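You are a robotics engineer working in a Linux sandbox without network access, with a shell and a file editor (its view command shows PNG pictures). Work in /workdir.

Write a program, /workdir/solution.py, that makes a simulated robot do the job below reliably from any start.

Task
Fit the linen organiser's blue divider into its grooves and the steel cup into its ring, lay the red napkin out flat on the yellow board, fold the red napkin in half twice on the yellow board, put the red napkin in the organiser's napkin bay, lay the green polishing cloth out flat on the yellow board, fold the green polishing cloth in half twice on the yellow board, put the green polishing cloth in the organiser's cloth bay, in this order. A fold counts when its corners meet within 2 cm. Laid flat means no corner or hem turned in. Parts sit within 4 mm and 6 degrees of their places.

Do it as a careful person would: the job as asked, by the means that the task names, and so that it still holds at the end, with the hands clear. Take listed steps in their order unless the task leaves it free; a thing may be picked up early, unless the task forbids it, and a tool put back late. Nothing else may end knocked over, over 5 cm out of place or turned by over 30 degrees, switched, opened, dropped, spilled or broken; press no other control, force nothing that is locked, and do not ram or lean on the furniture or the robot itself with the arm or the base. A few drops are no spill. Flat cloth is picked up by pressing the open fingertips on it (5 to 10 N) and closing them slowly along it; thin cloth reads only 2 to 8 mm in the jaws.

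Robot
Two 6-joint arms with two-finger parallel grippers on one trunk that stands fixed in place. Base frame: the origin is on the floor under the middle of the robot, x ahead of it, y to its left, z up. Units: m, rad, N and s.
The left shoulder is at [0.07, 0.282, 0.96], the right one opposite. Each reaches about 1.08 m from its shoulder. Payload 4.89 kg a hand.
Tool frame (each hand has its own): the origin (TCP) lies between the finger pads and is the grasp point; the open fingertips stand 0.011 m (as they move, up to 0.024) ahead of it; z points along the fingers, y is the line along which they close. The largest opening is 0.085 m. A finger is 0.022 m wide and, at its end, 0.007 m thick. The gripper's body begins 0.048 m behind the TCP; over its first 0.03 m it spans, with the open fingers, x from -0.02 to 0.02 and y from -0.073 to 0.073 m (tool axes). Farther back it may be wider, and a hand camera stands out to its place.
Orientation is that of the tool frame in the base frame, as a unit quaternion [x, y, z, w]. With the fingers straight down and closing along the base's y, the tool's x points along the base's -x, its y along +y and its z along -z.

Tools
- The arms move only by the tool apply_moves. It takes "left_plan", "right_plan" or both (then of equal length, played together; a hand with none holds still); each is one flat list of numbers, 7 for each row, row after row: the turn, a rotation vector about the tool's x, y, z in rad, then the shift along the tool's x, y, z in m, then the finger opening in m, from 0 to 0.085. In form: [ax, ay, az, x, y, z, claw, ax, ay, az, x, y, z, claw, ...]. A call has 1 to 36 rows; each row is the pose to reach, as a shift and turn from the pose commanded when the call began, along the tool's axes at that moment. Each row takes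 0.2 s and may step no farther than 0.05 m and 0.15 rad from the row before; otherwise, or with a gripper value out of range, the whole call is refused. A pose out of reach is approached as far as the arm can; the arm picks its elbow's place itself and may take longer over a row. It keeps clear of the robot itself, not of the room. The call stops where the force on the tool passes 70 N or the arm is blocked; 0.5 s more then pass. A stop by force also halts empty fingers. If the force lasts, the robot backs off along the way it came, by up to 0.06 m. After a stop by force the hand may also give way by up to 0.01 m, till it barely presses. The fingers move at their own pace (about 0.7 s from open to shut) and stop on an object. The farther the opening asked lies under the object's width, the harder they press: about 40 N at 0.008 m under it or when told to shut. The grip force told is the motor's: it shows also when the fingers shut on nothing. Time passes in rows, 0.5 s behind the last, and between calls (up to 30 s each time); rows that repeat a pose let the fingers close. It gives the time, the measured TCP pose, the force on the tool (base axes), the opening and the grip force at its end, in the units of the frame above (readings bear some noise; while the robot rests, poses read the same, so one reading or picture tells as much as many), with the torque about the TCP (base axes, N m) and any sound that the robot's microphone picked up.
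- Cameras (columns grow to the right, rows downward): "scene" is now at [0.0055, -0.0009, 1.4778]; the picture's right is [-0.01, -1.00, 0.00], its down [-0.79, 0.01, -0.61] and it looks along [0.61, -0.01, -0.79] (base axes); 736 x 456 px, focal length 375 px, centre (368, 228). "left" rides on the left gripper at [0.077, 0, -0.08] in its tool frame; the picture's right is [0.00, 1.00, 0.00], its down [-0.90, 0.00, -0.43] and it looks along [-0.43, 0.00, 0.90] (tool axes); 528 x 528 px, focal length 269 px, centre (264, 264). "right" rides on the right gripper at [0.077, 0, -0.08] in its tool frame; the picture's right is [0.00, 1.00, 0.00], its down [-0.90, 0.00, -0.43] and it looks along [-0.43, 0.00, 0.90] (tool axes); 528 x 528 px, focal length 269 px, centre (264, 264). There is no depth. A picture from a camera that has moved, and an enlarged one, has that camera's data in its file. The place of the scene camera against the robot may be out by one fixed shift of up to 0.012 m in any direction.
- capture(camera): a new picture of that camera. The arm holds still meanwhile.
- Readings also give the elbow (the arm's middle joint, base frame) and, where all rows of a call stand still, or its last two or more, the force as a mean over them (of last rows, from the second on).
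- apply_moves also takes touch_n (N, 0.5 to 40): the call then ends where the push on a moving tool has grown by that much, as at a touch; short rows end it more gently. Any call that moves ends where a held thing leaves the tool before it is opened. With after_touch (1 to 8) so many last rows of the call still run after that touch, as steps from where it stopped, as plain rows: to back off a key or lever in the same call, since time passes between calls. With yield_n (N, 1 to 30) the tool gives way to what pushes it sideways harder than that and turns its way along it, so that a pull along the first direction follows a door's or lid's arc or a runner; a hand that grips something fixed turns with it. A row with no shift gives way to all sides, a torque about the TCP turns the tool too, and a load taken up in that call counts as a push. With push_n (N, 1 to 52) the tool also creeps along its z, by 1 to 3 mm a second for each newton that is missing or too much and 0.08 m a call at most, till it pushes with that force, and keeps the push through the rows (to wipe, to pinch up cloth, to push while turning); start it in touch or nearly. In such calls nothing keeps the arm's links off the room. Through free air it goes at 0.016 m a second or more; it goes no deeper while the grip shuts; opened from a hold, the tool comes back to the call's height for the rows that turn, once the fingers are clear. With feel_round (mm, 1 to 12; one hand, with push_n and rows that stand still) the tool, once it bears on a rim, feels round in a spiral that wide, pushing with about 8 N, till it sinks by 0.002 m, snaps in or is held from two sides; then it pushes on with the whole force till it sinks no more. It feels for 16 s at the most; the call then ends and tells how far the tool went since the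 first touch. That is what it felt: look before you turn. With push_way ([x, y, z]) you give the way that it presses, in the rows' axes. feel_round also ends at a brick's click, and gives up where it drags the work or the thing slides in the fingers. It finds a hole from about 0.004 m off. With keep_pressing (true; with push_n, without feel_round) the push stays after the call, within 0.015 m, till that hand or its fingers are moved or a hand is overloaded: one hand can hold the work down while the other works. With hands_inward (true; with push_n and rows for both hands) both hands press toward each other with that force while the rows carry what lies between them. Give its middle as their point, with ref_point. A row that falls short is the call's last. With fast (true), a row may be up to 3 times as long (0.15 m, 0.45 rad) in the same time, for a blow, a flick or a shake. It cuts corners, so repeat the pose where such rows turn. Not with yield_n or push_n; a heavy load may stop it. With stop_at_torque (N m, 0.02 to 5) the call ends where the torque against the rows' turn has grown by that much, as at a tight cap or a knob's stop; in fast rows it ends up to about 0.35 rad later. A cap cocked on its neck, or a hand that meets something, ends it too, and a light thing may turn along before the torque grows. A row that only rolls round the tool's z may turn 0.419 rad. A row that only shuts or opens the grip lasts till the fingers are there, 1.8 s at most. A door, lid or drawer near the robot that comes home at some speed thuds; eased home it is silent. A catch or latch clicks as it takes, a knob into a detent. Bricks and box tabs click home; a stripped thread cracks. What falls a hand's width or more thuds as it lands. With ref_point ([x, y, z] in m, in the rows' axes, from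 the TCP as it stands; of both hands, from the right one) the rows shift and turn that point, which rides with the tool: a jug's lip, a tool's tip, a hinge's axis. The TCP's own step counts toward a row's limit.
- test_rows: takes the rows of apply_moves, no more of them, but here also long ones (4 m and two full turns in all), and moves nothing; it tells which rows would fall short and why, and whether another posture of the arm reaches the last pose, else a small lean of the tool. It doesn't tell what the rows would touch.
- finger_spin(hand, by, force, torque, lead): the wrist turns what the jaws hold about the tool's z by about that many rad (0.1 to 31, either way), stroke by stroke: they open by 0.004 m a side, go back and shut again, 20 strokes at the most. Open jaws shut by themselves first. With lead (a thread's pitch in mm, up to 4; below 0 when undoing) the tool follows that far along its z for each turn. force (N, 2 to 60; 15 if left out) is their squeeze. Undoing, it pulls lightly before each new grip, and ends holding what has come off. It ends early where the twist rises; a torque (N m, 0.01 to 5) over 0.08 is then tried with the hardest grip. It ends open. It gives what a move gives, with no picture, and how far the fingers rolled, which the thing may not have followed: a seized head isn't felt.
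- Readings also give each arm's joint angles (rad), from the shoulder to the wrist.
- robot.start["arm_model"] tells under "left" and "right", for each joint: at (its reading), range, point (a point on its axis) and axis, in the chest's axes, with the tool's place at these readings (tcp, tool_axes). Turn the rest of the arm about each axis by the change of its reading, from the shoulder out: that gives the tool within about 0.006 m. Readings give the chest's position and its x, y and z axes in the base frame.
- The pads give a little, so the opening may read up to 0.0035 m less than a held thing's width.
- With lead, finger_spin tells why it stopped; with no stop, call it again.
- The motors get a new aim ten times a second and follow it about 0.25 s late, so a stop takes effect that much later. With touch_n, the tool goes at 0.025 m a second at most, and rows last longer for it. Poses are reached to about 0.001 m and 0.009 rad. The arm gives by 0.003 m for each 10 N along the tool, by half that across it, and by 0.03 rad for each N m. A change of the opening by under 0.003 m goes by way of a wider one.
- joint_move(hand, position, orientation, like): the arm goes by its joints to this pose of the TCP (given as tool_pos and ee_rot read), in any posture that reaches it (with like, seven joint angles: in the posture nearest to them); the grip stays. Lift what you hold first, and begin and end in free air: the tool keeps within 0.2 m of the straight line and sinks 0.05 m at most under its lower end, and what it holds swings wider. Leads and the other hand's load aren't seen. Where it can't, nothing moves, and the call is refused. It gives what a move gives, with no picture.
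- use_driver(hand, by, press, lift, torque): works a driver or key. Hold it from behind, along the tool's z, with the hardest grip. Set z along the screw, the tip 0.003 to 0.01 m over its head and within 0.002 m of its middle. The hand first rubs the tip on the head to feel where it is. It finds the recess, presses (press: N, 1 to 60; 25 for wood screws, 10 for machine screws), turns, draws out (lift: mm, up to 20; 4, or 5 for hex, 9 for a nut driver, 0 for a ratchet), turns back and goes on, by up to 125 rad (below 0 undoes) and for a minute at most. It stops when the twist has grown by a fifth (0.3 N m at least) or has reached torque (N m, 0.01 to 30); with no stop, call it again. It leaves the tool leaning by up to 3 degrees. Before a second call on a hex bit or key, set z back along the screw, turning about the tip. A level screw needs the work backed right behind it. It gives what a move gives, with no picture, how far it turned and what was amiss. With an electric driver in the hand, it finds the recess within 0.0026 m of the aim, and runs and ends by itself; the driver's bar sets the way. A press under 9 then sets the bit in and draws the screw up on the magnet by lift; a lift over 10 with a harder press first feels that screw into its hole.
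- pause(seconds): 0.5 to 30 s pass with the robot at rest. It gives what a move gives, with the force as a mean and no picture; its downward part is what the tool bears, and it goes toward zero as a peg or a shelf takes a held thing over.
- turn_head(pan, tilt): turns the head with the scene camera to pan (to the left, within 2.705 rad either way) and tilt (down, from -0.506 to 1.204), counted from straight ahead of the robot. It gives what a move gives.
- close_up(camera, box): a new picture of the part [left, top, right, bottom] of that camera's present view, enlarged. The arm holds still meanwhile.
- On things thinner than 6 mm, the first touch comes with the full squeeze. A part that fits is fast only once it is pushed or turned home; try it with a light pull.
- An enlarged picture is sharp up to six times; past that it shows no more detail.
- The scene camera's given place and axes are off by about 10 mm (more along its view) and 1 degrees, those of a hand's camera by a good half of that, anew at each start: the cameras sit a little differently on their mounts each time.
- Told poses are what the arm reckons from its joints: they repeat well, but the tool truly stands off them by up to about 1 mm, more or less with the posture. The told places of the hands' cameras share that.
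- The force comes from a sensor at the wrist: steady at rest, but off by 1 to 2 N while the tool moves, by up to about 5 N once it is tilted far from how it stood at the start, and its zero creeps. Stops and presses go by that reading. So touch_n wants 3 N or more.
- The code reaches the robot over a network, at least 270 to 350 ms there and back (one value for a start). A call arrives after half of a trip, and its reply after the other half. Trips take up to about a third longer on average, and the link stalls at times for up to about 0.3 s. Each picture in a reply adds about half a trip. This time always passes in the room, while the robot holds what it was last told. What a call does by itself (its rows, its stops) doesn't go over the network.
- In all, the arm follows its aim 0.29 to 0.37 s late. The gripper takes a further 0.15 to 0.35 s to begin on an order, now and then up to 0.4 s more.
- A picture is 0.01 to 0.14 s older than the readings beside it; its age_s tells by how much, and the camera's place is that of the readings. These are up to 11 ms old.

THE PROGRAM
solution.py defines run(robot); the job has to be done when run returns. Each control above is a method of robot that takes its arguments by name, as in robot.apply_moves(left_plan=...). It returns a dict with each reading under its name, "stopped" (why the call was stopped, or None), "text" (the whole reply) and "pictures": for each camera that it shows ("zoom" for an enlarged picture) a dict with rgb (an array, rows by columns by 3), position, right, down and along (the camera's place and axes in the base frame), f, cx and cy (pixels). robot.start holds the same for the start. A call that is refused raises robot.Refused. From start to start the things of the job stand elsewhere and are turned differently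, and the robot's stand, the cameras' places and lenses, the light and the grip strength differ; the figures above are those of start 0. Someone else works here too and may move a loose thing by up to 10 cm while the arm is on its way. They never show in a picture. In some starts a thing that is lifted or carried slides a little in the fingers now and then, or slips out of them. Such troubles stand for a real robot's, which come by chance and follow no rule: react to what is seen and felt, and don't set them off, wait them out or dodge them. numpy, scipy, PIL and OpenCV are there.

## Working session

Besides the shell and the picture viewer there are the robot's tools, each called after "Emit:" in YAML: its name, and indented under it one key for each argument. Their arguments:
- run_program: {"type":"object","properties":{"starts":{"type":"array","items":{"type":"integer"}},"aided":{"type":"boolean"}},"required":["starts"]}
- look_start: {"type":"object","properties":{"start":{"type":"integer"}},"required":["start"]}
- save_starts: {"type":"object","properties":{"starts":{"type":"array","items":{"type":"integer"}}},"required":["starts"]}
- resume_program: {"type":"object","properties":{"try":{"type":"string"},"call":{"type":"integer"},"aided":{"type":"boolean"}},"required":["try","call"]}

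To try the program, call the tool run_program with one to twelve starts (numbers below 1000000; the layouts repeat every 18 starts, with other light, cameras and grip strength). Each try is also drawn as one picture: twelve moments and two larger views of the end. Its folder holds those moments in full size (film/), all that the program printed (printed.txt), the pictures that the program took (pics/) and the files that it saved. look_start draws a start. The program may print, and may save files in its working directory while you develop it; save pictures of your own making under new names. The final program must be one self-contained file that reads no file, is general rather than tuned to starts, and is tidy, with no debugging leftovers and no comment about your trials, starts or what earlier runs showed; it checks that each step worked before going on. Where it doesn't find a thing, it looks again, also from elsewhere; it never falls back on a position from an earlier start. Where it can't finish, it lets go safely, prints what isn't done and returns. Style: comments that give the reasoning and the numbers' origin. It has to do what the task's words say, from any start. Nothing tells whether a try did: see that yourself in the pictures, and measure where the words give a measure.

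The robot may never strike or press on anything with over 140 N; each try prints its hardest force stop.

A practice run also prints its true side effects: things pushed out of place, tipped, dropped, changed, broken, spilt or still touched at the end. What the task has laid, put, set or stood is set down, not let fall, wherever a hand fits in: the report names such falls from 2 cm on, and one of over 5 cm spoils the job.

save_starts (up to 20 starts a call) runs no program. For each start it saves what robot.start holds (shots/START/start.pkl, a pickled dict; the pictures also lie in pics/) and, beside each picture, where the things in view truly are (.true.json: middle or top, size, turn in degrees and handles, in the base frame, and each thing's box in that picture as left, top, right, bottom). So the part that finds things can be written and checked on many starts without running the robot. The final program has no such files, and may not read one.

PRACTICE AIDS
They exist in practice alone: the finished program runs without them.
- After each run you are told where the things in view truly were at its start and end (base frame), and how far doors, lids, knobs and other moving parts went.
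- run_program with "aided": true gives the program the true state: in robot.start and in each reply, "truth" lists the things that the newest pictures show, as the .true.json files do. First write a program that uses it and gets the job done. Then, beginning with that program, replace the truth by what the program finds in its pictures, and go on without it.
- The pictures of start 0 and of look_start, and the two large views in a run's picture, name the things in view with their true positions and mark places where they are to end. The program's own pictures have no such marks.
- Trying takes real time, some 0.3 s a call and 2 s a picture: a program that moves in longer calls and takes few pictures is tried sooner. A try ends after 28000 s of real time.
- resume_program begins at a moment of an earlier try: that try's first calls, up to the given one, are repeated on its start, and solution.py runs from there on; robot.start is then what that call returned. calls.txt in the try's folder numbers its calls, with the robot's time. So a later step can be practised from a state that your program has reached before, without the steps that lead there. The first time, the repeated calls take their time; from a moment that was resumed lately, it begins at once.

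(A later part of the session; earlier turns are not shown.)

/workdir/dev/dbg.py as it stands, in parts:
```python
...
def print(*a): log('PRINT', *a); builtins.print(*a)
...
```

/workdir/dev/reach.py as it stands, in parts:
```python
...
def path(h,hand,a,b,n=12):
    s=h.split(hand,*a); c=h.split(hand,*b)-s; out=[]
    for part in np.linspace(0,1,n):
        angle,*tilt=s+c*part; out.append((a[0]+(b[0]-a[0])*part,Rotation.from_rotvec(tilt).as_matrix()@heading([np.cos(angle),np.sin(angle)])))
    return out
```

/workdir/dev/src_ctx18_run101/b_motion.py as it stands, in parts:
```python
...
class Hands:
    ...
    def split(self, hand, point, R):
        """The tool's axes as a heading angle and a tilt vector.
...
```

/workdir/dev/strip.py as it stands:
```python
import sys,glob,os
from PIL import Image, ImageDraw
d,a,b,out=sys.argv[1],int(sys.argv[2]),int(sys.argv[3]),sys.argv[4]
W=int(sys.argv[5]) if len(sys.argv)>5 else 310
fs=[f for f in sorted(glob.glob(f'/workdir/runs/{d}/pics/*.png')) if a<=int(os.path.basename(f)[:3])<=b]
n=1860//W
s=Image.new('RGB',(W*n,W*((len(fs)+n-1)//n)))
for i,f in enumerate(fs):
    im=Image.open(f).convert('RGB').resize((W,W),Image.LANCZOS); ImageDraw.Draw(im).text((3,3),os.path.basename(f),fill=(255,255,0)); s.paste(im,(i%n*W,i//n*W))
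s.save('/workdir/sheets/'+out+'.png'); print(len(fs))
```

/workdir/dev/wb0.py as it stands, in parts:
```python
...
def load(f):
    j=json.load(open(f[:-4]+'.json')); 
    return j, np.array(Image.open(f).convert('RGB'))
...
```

View /workdir/sheets/s329.png

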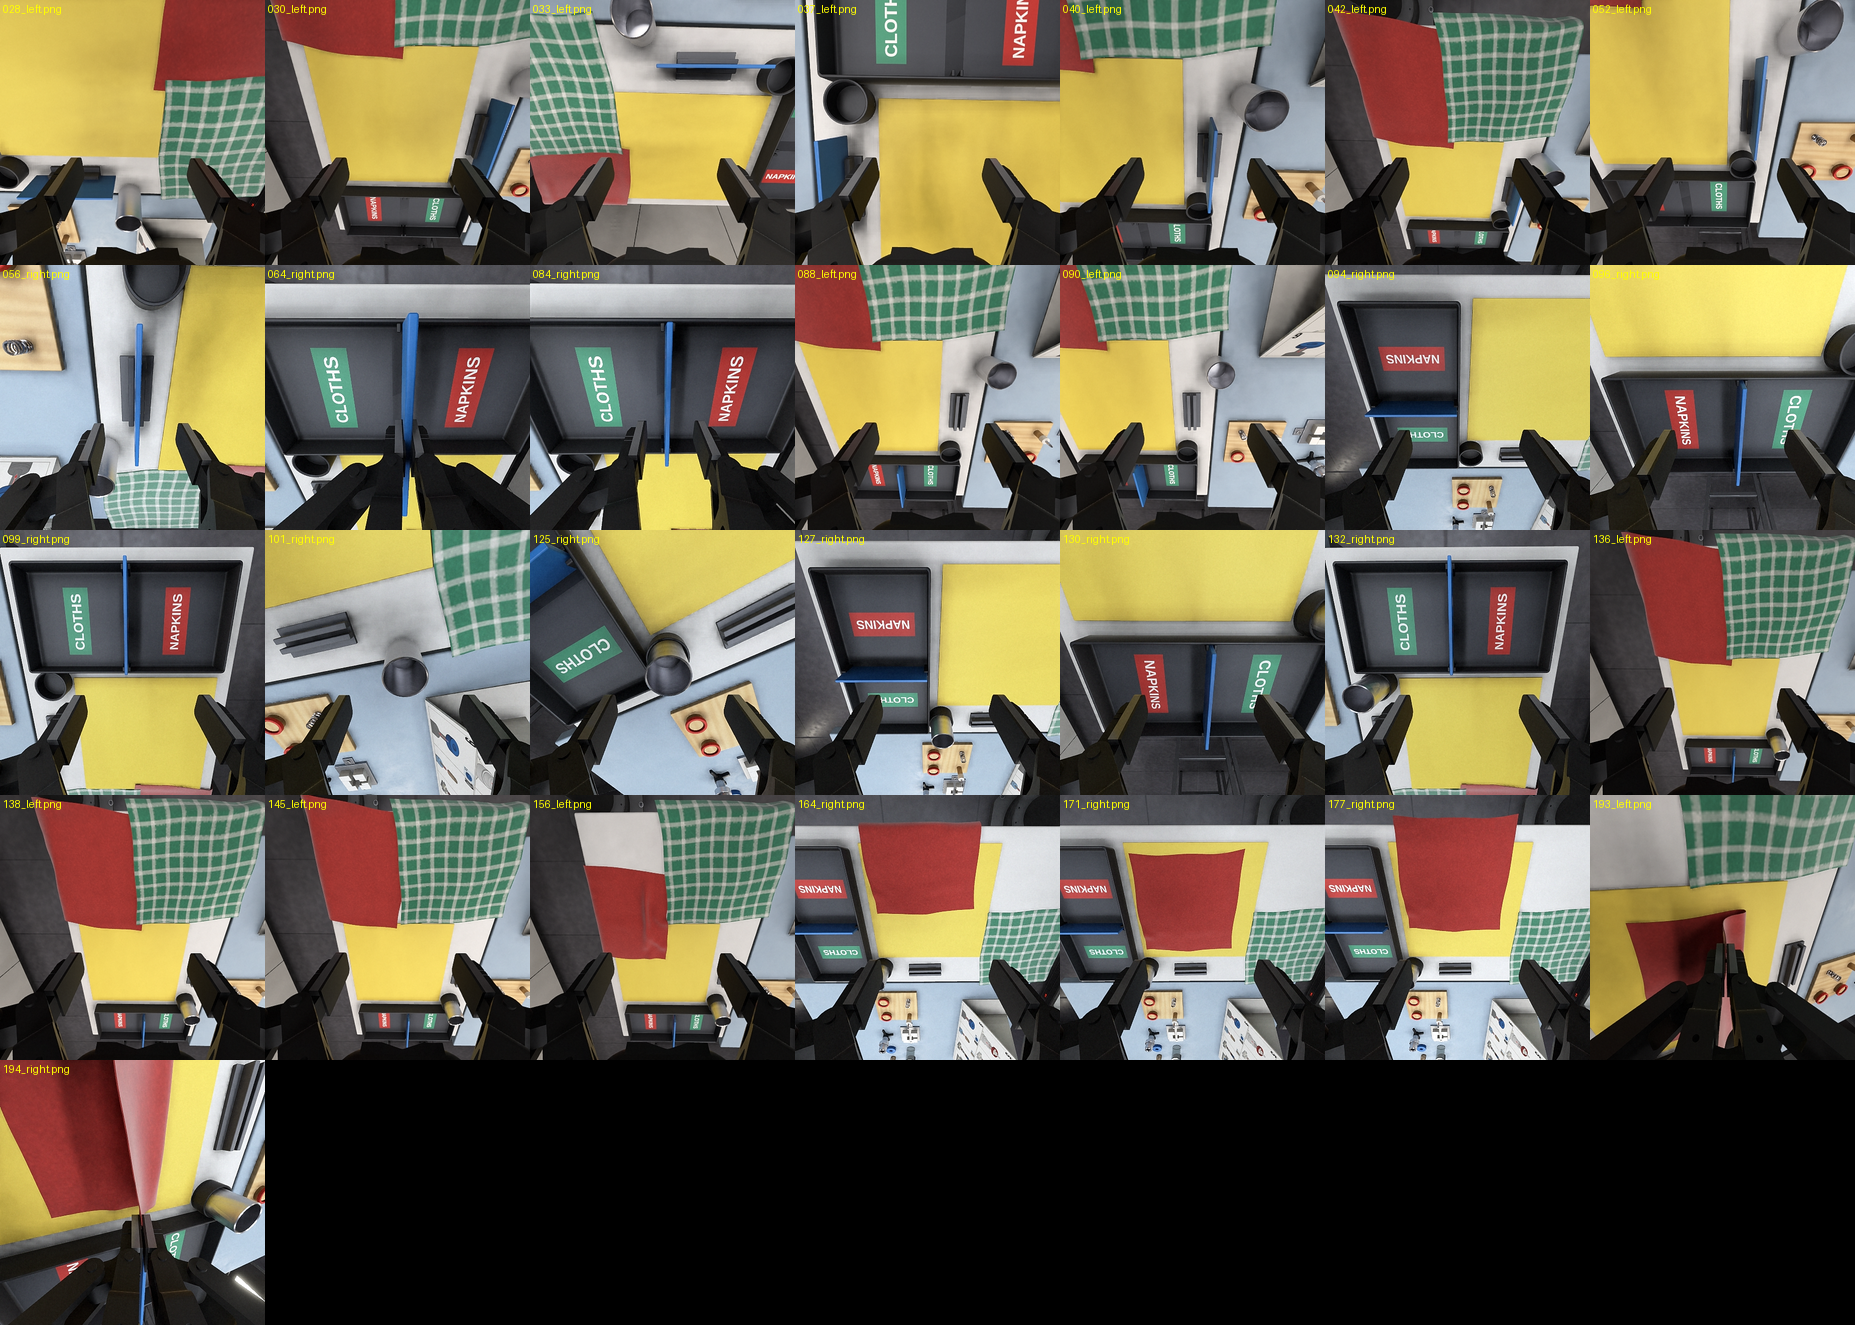

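View /workdir/sheets/s335.png

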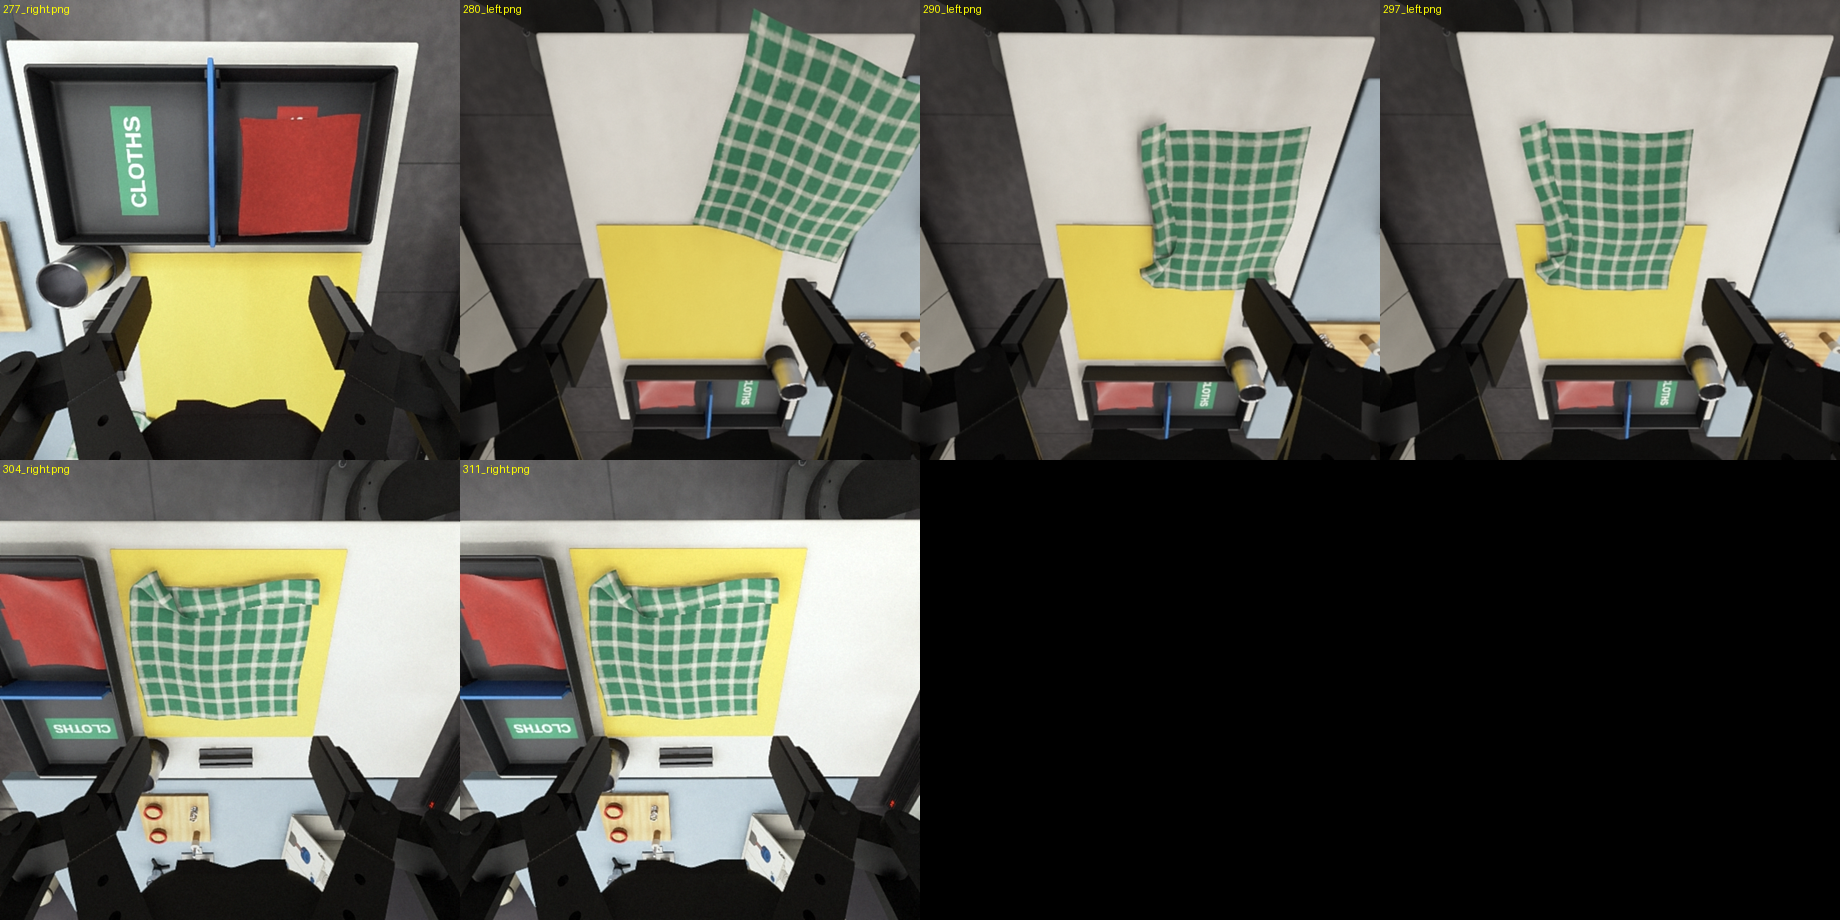

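```bash
cd /workdir; python3 dev/strip.py 103_start329 200 430 s329 265; ls runs/103_start327/pics | grep png | tail -22 | tr '\n' ' '; python3 dev/strip.py 103_start327 345 600 s327 310; awk '$1>=195 && $1<=262' runs/103_start329/calls.txt | tr '\n' ';'
```

```text
32
320_right.png 326_right.png 341_left.png 342_right.png 348_right.png 364_right.png 377_right.png 379_right.png 381_right.png 383_right.png 390_right.png 396_right.png 402_right.png 411_right.png 417_right.png 423_right.png 429_right.png 438_right.png 444_right.png 450_right.png 456_right.png 468_right.png 18
195 473.4 s capture;196 480.1 s apply_moves;197 480.4 s capture;198 484.7 s apply_moves;199 487.0 s apply_moves;200 492.6 s apply_moves;201 493.9 s apply_moves;202 496.7 s apply_moves;203 497.0 s capture;204 502.1 s apply_moves;205 503.9 s apply_moves;206 507.8 s apply_moves;207 509.0 s apply_moves;208 510.5 s apply_moves;209 513.3 s apply_moves;210 518.3 s apply_moves;211 518.6 s capture;212 521.3 s apply_moves;213 523.5 s apply_moves;214 528.0 s apply_moves;215 529.4 s apply_moves;216 532.0 s apply_moves;217 532.3 s capture;218 534.8 s apply_moves;219 537.0 s apply_moves;220 541.5 s apply_moves;221 542.9 s apply_moves;222 545.7 s apply_moves;223 546.0 s capture;224 551.1 s apply_moves;225 552.8 s apply_moves;226 556.0 s apply_moves;227 557.2 s apply_moves;228 558.8 s apply_moves;229 561.5 s apply_moves;230 566.5 s apply_moves;231 566.8 s capture;232 569.6 s apply_moves;233 572.0 s apply_moves;234 576.5 s apply_moves;235 577.9 s apply_moves;236 580.5 s apply_moves;237 580.8 s capture;238 583.3 s apply_moves;239 585.7 s apply_moves;240 590.3 s apply_moves;241 591.6 s apply_moves;242 594.4 s apply_moves;243 594.7 s capture;244 599.8 s apply_moves;245 601.6 s apply_moves;246 604.8 s apply_moves;247 605.9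 s apply_moves;248 609.0 s apply_moves;249 614.8 s apply_moves;250 620.1 s apply_moves;251 621.9 s apply_moves;252 625.3 s apply_moves;253 633.5 s apply_moves;254 635.2 s apply_moves;255 635.5 s capture;256 639.8 s apply_moves;257 642.4 s apply_moves;258 642.7 s capture;259 645.3 s apply_moves;260 647.6 s apply_moves;261 653.0 s apply_moves;262 654.2 s apply_moves;
```

View /workdir/sheets/s329.png

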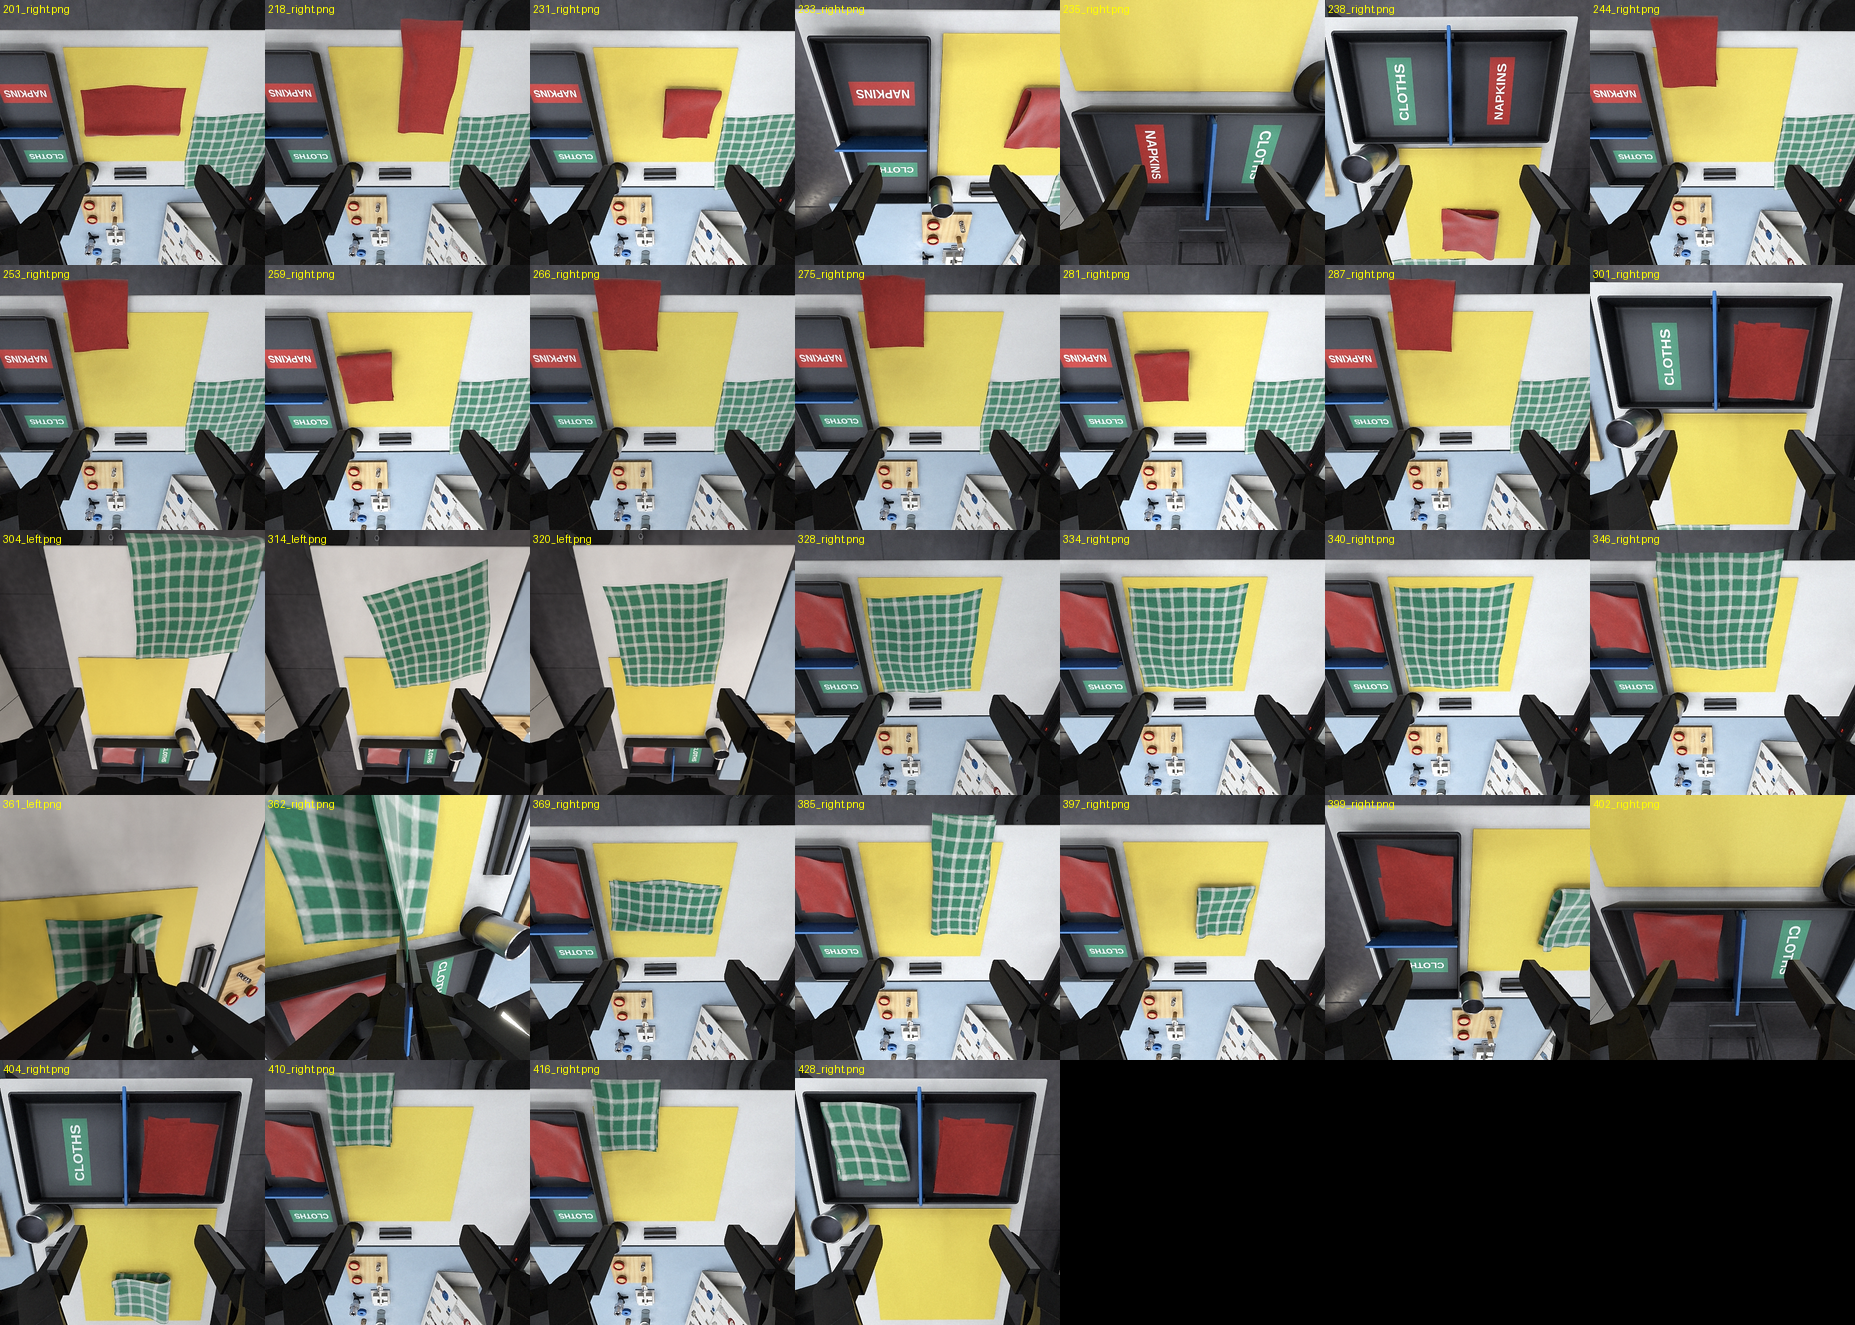

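View /workdir/sheets/s327.png

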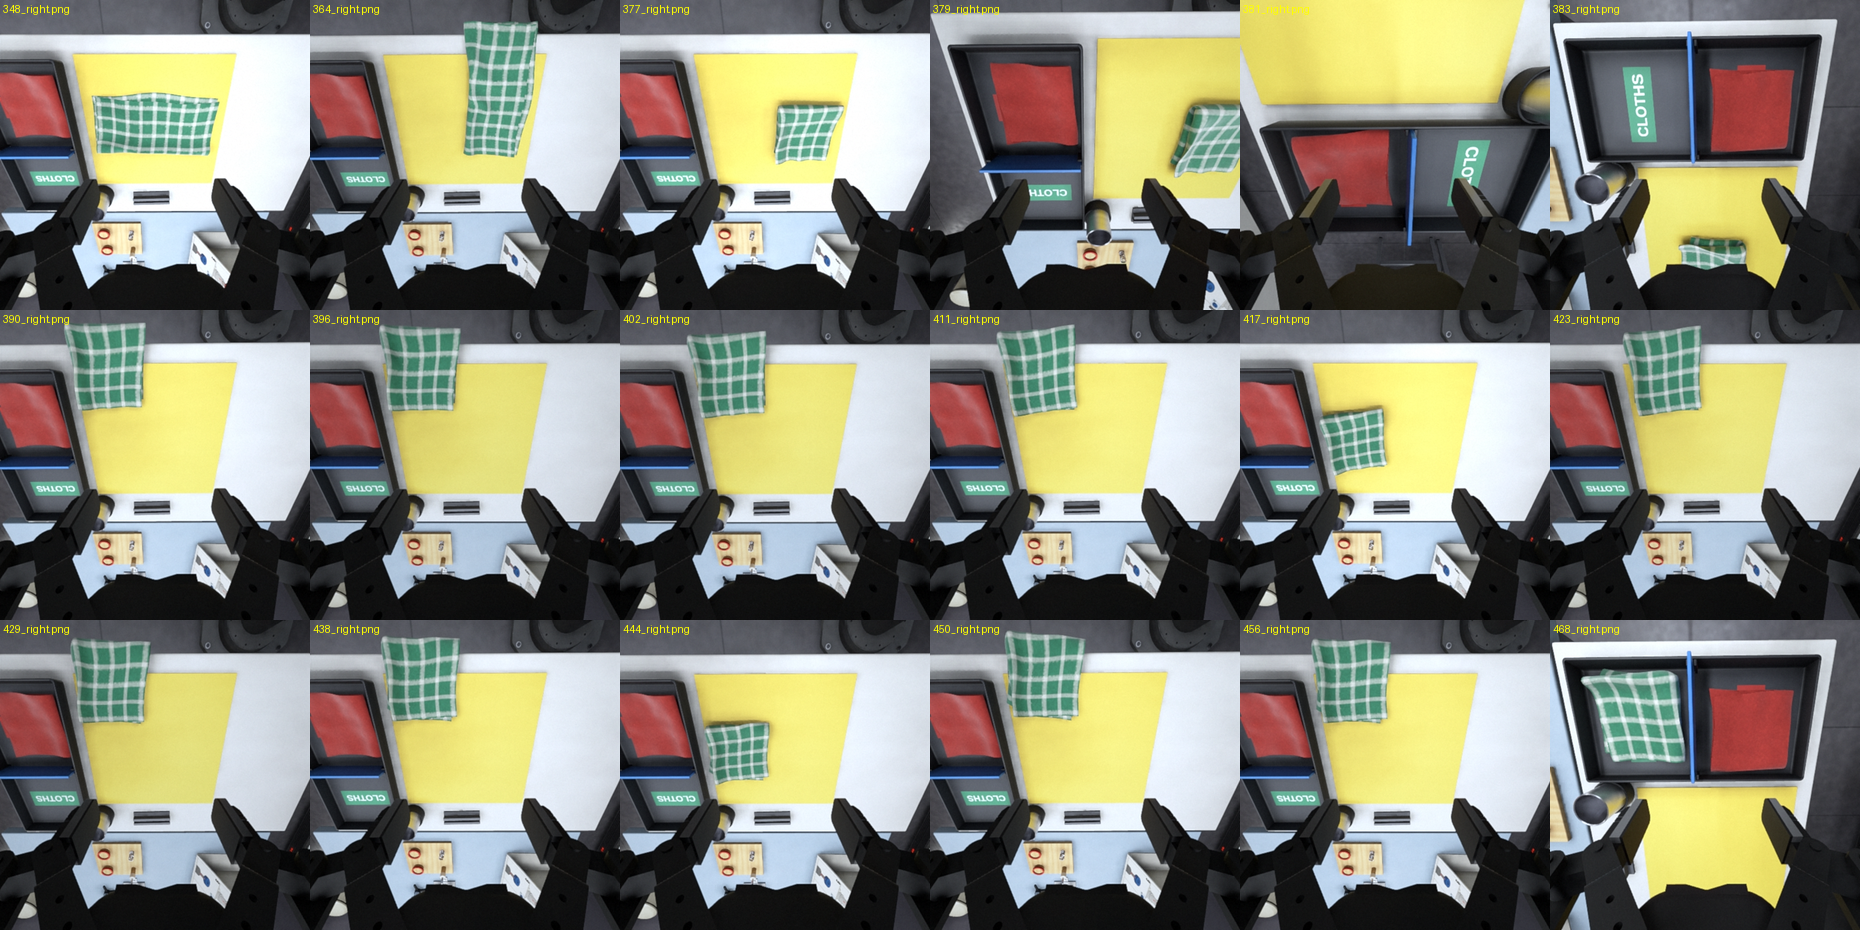

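```bash
cd /workdir; ls runs/103_start329/film runs/103_start331/film | tr '\n' ' '; python3 - <<'E'
from PIL import Image, ImageDraw
import glob,os,json
b='/workdir/runs/103_start'
fs=[]
for s in ('329','331'):
    P=sorted(glob.glob(b+s+'/pics/*.png'))
    fs+=[b+s+'/pics/000_scene.png',b+s+'/pics/000_left.png',b+s+'/pics/010_right.png',P[9],P[10],P[-6]]
W=310
s=Image.new('RGB',(W*6,W*2))
for i,f in enumerate(fs):
    im=Image.open(f).convert('RGB').resize((W,W),Image.LANCZOS); ImageDraw.Draw(im).text((3,3),f[-22:],fill=(255,255,0)); s.paste(im,(i%6*W,i//6*W))
s.save('/workdir/sheets/chk.png')
for s in ('329','331'): print(json.load(open(b+s+'/pics/000_left.json')))
E
head -12 runs/103_start329/calls.txt | tr '\n' ';'
```

```text
runs/103_start329/film: 00_0s.png 01_31s.png 02_80s.png 03_109s.png 04_155s.png 05_221s.png 06_309s.png 07_428s.png 08_600s.png 09_706s.png 10_829s.png 11_953s.png  runs/103_start331/film: 00_0s.png 01_32s.png 02_81s.png 03_111s.png 04_159s.png 05_237s.png 06_329s.png 07_460s.png 08_635s.png 09_746s.png 10_880s.png 11_982s.png {'position': [0.4562, 0.1749, 1.0833], 'right': [-0.0018, 1.0, -0.0001], 'down': [0.9028, 0.0016, 0.4299], 'along': [0.4299, 0.0006, -0.9028], 'f': 269.4, 'cx': 264.0, 'cy': 264.0, 'age_s': 0.035}
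{'position': [0.4532, 0.1829, 1.0919], 'right': [-0.0001, 1.0, 0.0002], 'down': [0.9027, 0.0, 0.4301], 'along': [0.4301, 0.0003, -0.9027], 'f': 269.4, 'cx': 264.0, 'cy': 264.0, 'age_s': 0.043}
1 0.3 s capture;2 3.3 s apply_moves;3 6.2 s apply_moves;4 9.2 s apply_moves;5 11.9 s apply_moves;6 13.8 s apply_moves;7 16.6 s apply_moves;8 16.9 s capture;9 19.3 s apply_moves;10 19.6 s capture;11 23.9 s apply_moves;12 24.2 s capture;
```

View /workdir/sheets/chk.png

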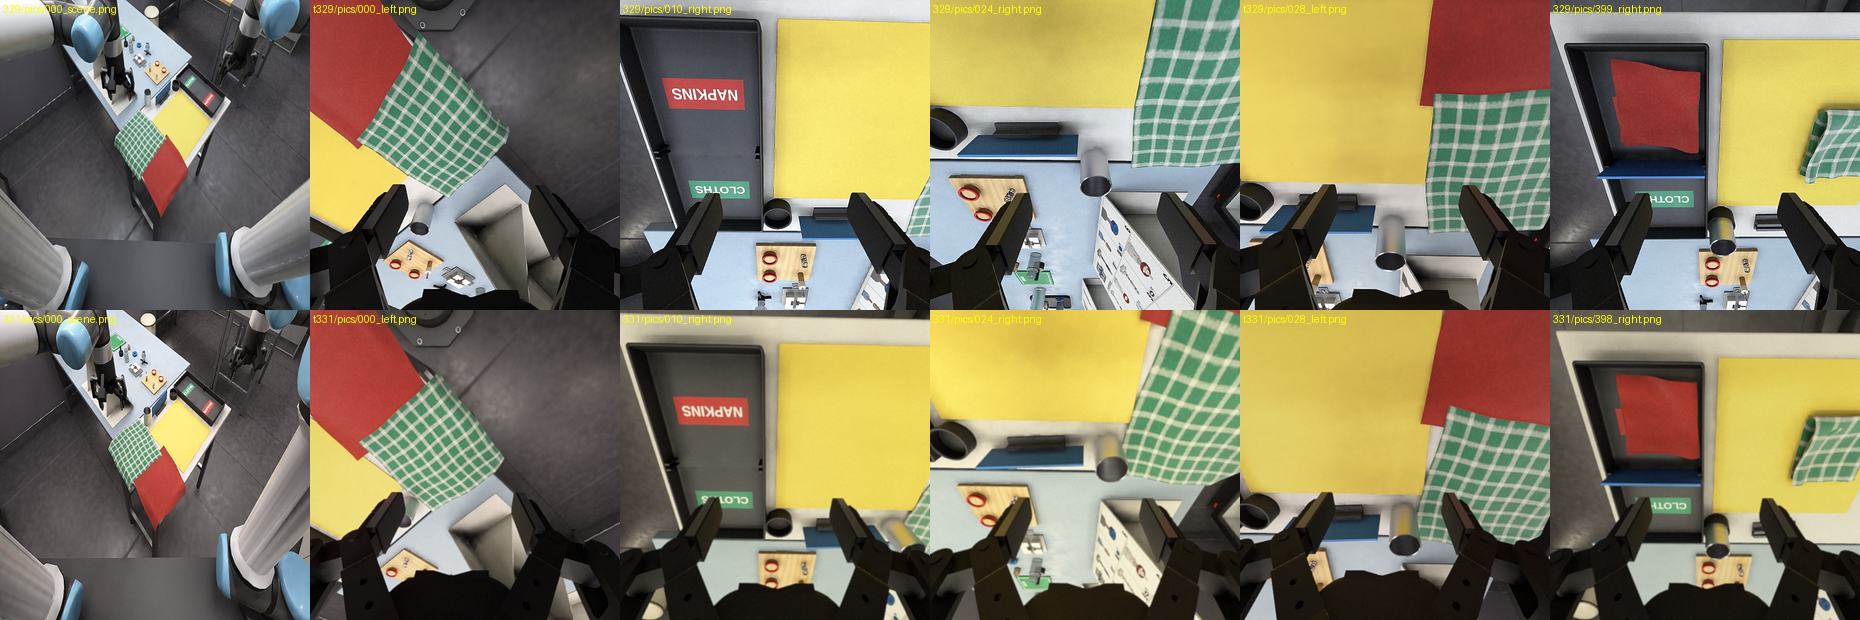

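View /workdir/runs/103_start329/film.png

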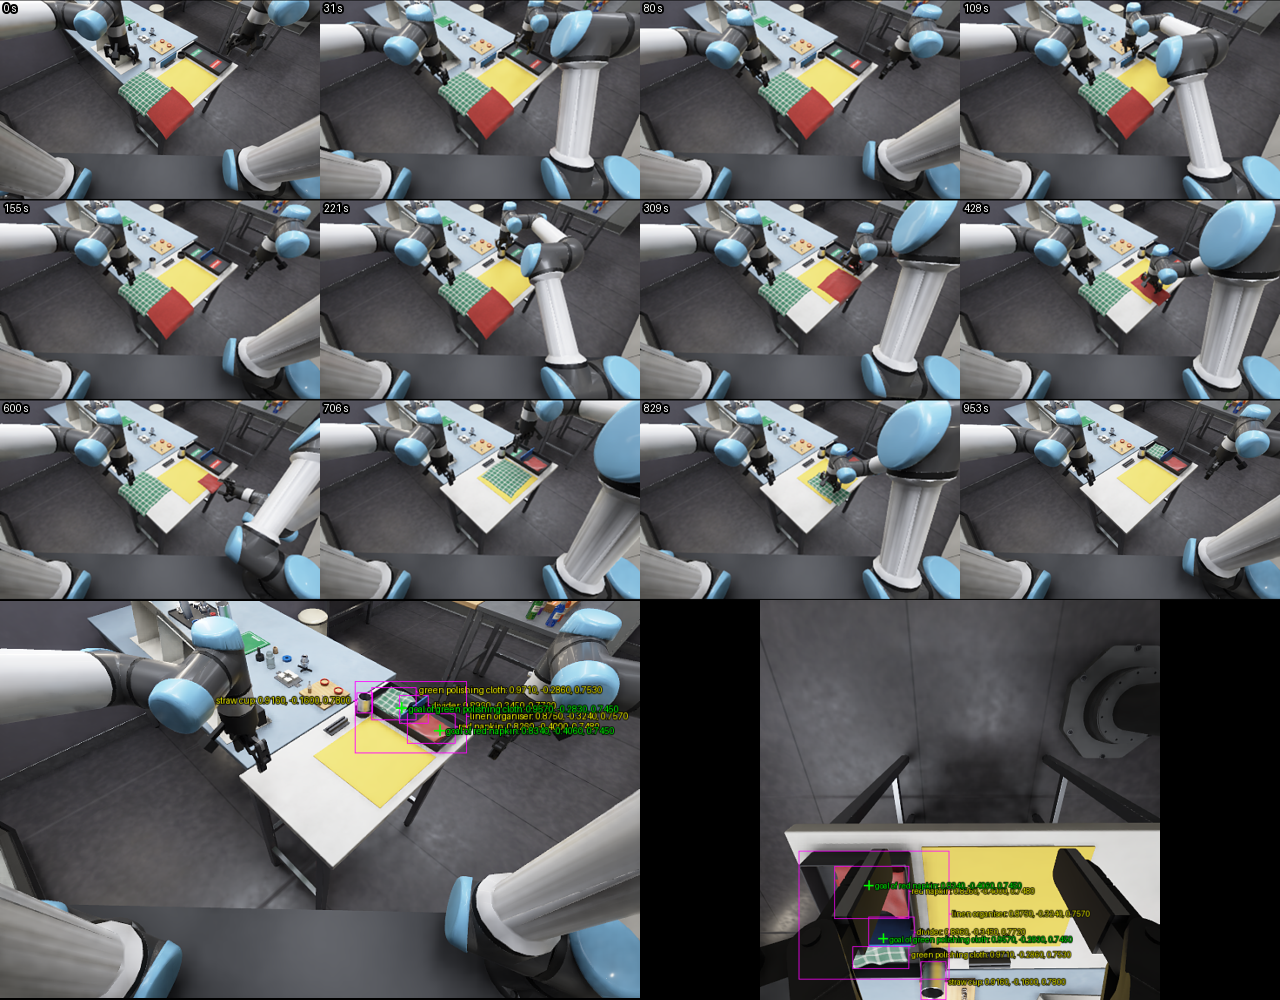

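```bash
cd /workdir; python3 - <<'E'
from PIL import Image, ImageDraw
import glob,os,json
b='/workdir/runs/103_start'
W=310
s=Image.new('RGB',(W*6,W*3))
for r,st in enumerate(('329','331')):
    fl=sorted(glob.glob(b+st+'/film/*.png'))
    for c,k in enumerate((0,1,2,3,4,11)):
        im=Image.open(fl[k]).convert('RGB'); w,h=im.size
        im=im.crop((int(w*.15),0,int(w*.55),int(w*.4))).resize((W,W),Image.LANCZOS); ImageDraw.Draw(im).text((3,3),st+' '+os.path.basename(fl[k]),fill=(255,255,0)); s.paste(im,(c*W,r*W))
fs=[b+'329/pics/'+n for n in ('088_left.png','164_right.png','416_right.png')]
P=sorted(glob.glob(b+'331/pics/*.png')); seq=''.join(os.path.basename(f).split('_')[1][0] for f in P)
fs+=[P[20],P[seq.index('llllrrrl')+4],P[-2]]
for c,f in enumerate(fs):
    im=Image.open(f).convert('RGB').resize((W,W),Image.LANCZOS); ImageDraw.Draw(im).text((3,3),f[-22:],fill=(255,255,0)); s.paste(im,(c*W,2*W))
s.save('/workdir/sheets/chk.png')
E
grep -h -i -A12 '"measure leaflet"' shots/*/pics/000_scene.true.json | head -30 | tr -d '\n ' | cut -c1-600
```

```text
{"time_s":0.0,"things":[{"name":"divider","centre":[0.856,0.049,0.773],"size":[0.165,0.005,0.055],"yaw":-47.0,"tilt":0,"foot_top_z":[0.746,0.801],"box":[318,115,363,157]},{"name":"strawcup","centre":[0.77,0.16,0.775],"size":[0.05,0.05,0.07],"yaw":129.0,"tilt":0,"foot_top_z":[0.74,0.81],"box":[289,141,311,172]},{"name":"rednapkin","centre":[0.476,0.061,0.739],"corners":[[0.448,-0.091,0.698],[0.644,0.02,0.747],[0.512,0.231,0.741],[0.304,0.094,0.717]],"top_z":0.747,"own_corners":[[0.304,0.094,0.717],[0.448,-0.091,0.698],[0.644,0.02,0.747],[0.512,0.231,0.741]],"lies_open":1.0,"box":[277,198,400,33
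```

View /workdir/sheets/chk.png

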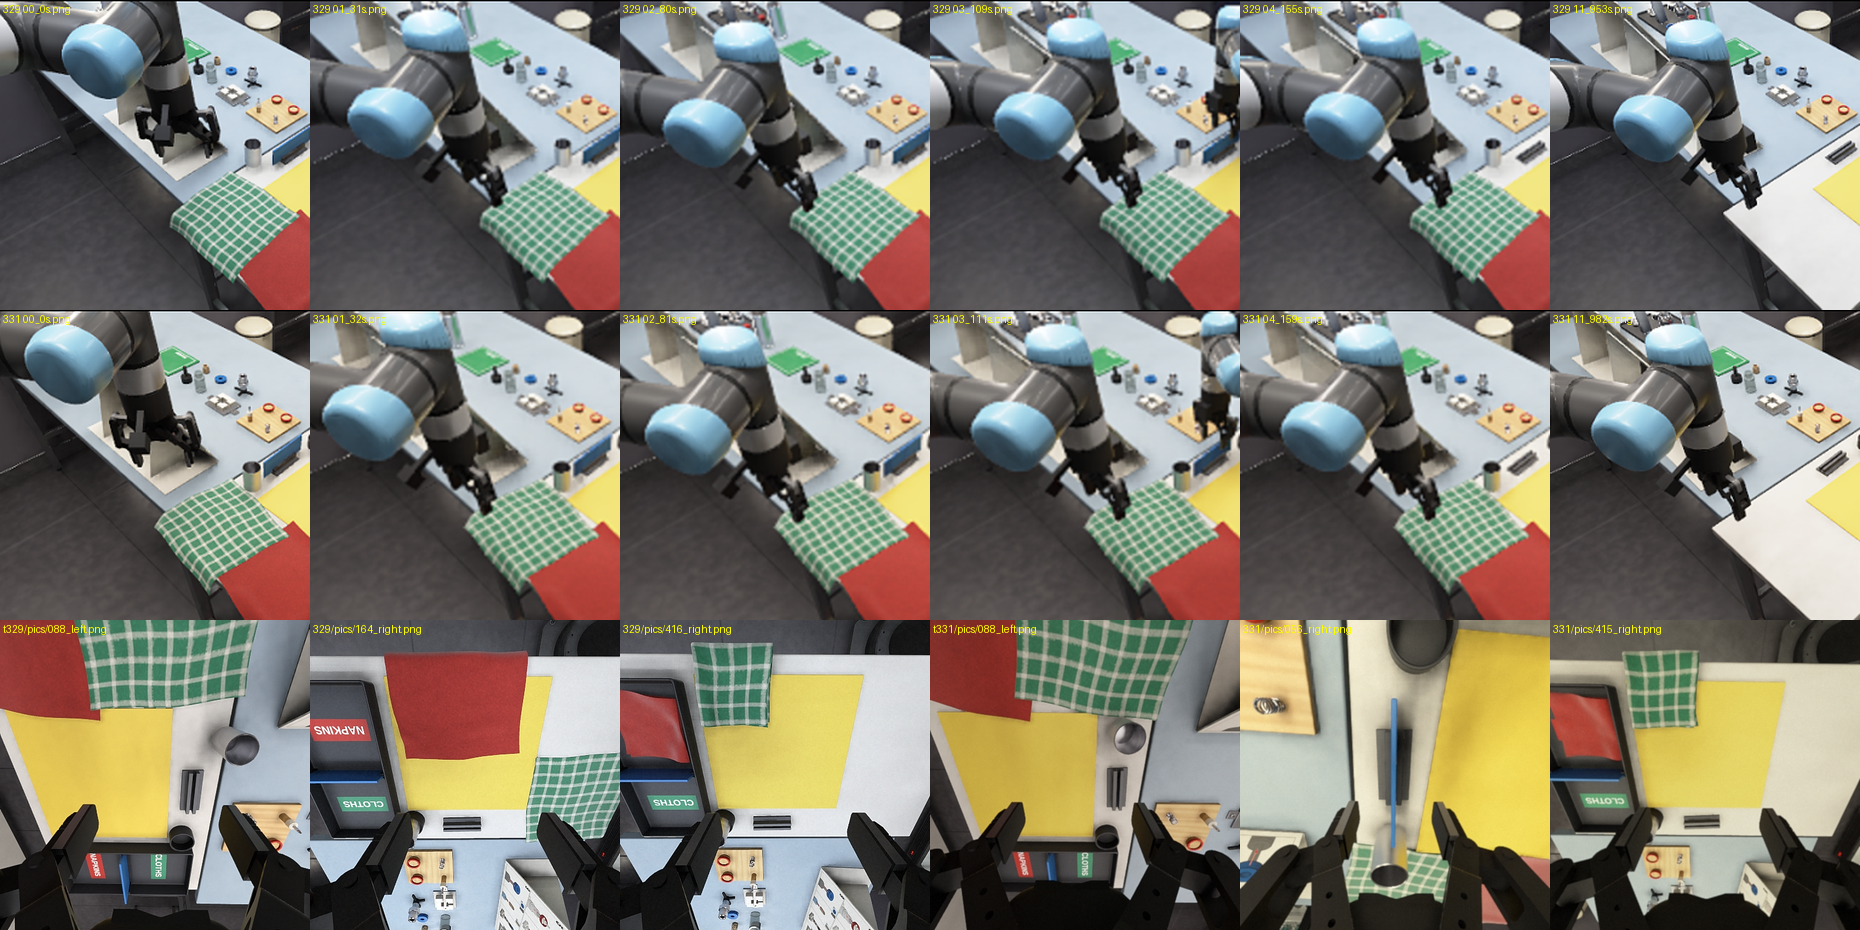

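```bash
cd /workdir; cat > dev/leaf.py <<'E'
import glob,os,json,sys,cv2,numpy as np
for d in sorted(sum([glob.glob('/workdir/runs/'+a) for a in sys.argv[1:]],[])):
    P=sorted(glob.glob(d+'/pics/*_right.png')); J=[json.load(open(f[:-4]+'.json')) for f in P]
    pos=np.array([j['position'] for j in J]); D=np.linalg.norm(pos[:,None]-pos,axis=2)<.004
    k=D.sum(1).argmax(); fs=[f for f,m in zip(P,D[k]) if m]
    def crop(f):
        g=cv2.imread(f,0).astype(np.float32); return g
    a=crop(fs[0]); out=[]
    y0,x0=(415,335)
    T=a[y0:y0+45,x0:x0+45]
    for f in fs[1:]:
        r=cv2.matchTemplate(crop(f)[y0-25:y0+70,x0-25:x0+70],T,cv2.TM_CCOEFF_NORMED); _,s,_,l=cv2.minMaxLoc(r)
        out.append((os.path.basename(f)[:3],l[0]-25,l[1]-25))
    prev=(0,0); ch=[]
    for n,x,y in out:
        if abs(x-prev[0])+abs(y-prev[1])>1: ch.append(f'{n}:({x},{y})'); prev=(x,y)
    print(d[-12:],' '.join(ch))
E
python3 dev/leaf.py '103_*' '102_*'; grep -h -o '"name": *"measure leaflet"[^}]*}' shots/*/pics/000_scene.true.json | head -2
```

```text
102_start315 193:(-1,-2) 200:(0,0) 223:(-1,-2) 240:(1,-2) 253:(2,3) 266:(1,-1) 306:(3,-1) 319:(3,1) 341:(4,-2) 370:(4,2) 383:(5,3) 389:(5,1)
102_start316 210:(-1,-2) 256:(1,-2) 269:(-2,-1) 282:(0,-2) 323:(-2,-2) 329:(-1,-1) 358:(-3,-3) 373:(-1,-2) 386:(-2,-1) 399:(0,0)
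102_start317 193:(-1,-2) 217:(0,-1) 252:(10,7) 306:(9,5) 312:(10,7) 341:(11,10) 357:(9,7) 370:(10,8) 389:(9,7)
102_start318 226:(-1,-1) 243:(2,-1) 256:(2,1) 269:(4,2) 308:(6,2) 314:(4,3) 321:(4,1) 343:(1,1) 359:(3,1) 372:(8,2) 384:(6,4) 391:(7,3)
102_start319 195:(1,1) 225:(0,-1) 241:(1,2) 268:(2,1) 308:(3,2) 314:(1,1) 343:(2,3) 359:(3,2) 384:(5,3) 391:(3,2)
102_start320 196:(-1,-1) 243:(0,-3) 256:(4,6) 269:(6,5) 309:(4,6) 316:(5,7) 345:(4,4) 361:(6,4) 367:(4,6) 380:(8,5) 392:(5,6) 398:(6,7)
102_start321 207:(-3,0) 230:(-4,-1) 247:(0,2) 273:(3,1) 313:(1,1) 348:(1,3) 364:(2,1) 377:(3,2) 390:(2,3) 396:(5,3)
102_start322 208:(1,-1) 214:(0,0) 238:(1,-1) 254:(0,0) 267:(9,5) 280:(6,2) 313:(8,4) 319:(9,6) 325:(8,5) 332:(10,4) 354:(8,4) 370:(9,7) 383:(11,6) 402:(10,5)
102_start323 192:(-2,0) 222:(0,0) 238:(-1,-1) 264:(1,0) 309:(-2,-1) 345:(0,0) 373:(2,0) 386:(0,1) 392:(1,3)
102_start324 200:(-2,1) 223:(-1,0) 253:(3,6) 266:(4,5) 306:(4,7) 319:(4,4) 348:(2,5) 364:(4,5) 376:(8,10) 389:(8,8)
102_start325 217:(0,3) 233:(1,2) 246:(3,4) 259:(4,3) 300:(3,2) 312:(4,3) 357:(2,3) 370:(6,6) 382:(5,4) 389:(4,5) 395:(5,4)
102_start326 229:(-1,1) 245:(0,-1) 258:(4,1) 311:(2,1) 347:(3,2) 375:(4,1) 388:(4,4) 394:(3,2)
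103_start327 260:(2,2) 320:(1,1) 348:(0,2) 377:(6,4) 396:(4,4) 438:(5,3) 444:(6,5) 450:(6,3) 456:(5,4)
103_start328 187:(3,0) 194:(1,-2) 234:(2,0) 247:(5,3) 260:(8,3) 336:(6,0) 352:(7,1) 365:(9,3) 377:(7,3)
103_start329 171:(1,-2) 177:(0,-1) 201:(0,-3) 218:(-1,-2) 231:(5,11) 244:(4,10) 253:(7,10) 266:(5,10) 275:(6,9) 287:(7,8) 328:(7,10) 334:(5,8) 340:(6,9) 346:(6,11) 385:(6,9) 397:(7,11) 410:(8,13) 416:(6,11)
103_start330 171:(1,2) 177:(0,3) 201:(0,1) 231:(2,2) 244:(1,1) 284:(2,0) 291:(-1,0) 297:(0,1) 326:(1,2) 355:(3,1) 367:(4,2) 374:(1,3) 388:(1,1)
103_start331 220:(1,-3) 227:(0,-2) 279:(7,9) 292:(5,7) 332:(6,9) 367:(4,7) 383:(6,9) 396:(5,7) 408:(7,8) 415:(5,9)
103_start332 194:(-2,1) 253:(1,4) 306:(2,3) 313:(2,5) 342:(1,4) 370:(1,7) 383:(4,7) 389:(1,5)
103_start333 200:(-1,2) 223:(0,1) 239:(1,3) 253:(3,4) 266:(4,3) 306:(4,5) 312:(2,4) 370:(4,4) 382:(3,3) 397:(3,1) 403:(4,5)
103_start334 196:(-2,0) 203:(-1,1) 243:(-2,0) 256:(-1,1) 269:(-1,-2) 322:(-1,1) 344:(-2,0) 373:(2,1)
103_start335 198:(-1,1) 221:(1,-1) 238:(2,0) 251:(9,5) 264:(8,7)
103_start336 204:(1,-2) 234:(0,-1) 251:(1,-2) 264:(5,-1) 277:(4,0) 316:(5,-1) 322:(4,-4) 329:(5,1) 351:(3,0) 367:(4,-2) 380:(7,-1) 392:(4,-1) 399:(6,0)
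103_start337 238:(1,-2) 255:(0,-1) 268:(1,0) 281:(0,-2) 327:(2,1) 356:(0,-1) 372:(1,0) 391:(4,1) 410:(4,3)
103_start338 197:(-3,0) 227:(-2,2) 244:(-1,1) 257:(4,8) 270:(5,7) 323:(3,6) 361:(4,7) 374:(7,8) 387:(6,7) 393:(6,9)
"name": "measure leaflet", "centre": [0.956, 0.459, 0.873], "size": [0.42, 0.193, 0.265], "yaw": 45.0, "tilt": 0, "foot_top_z": [0.74, 1.005], "box": [127, 26, 276, 175]}
"name": "measure leaflet", "centre": [0.956, 0.6, 0.873], "size": [0.42, 0.193, 0.265], "yaw": 45.0, "tilt": 0, "foot_top_z": [0.74, 1.005], "box": [242, 71, 329, 178]}
```

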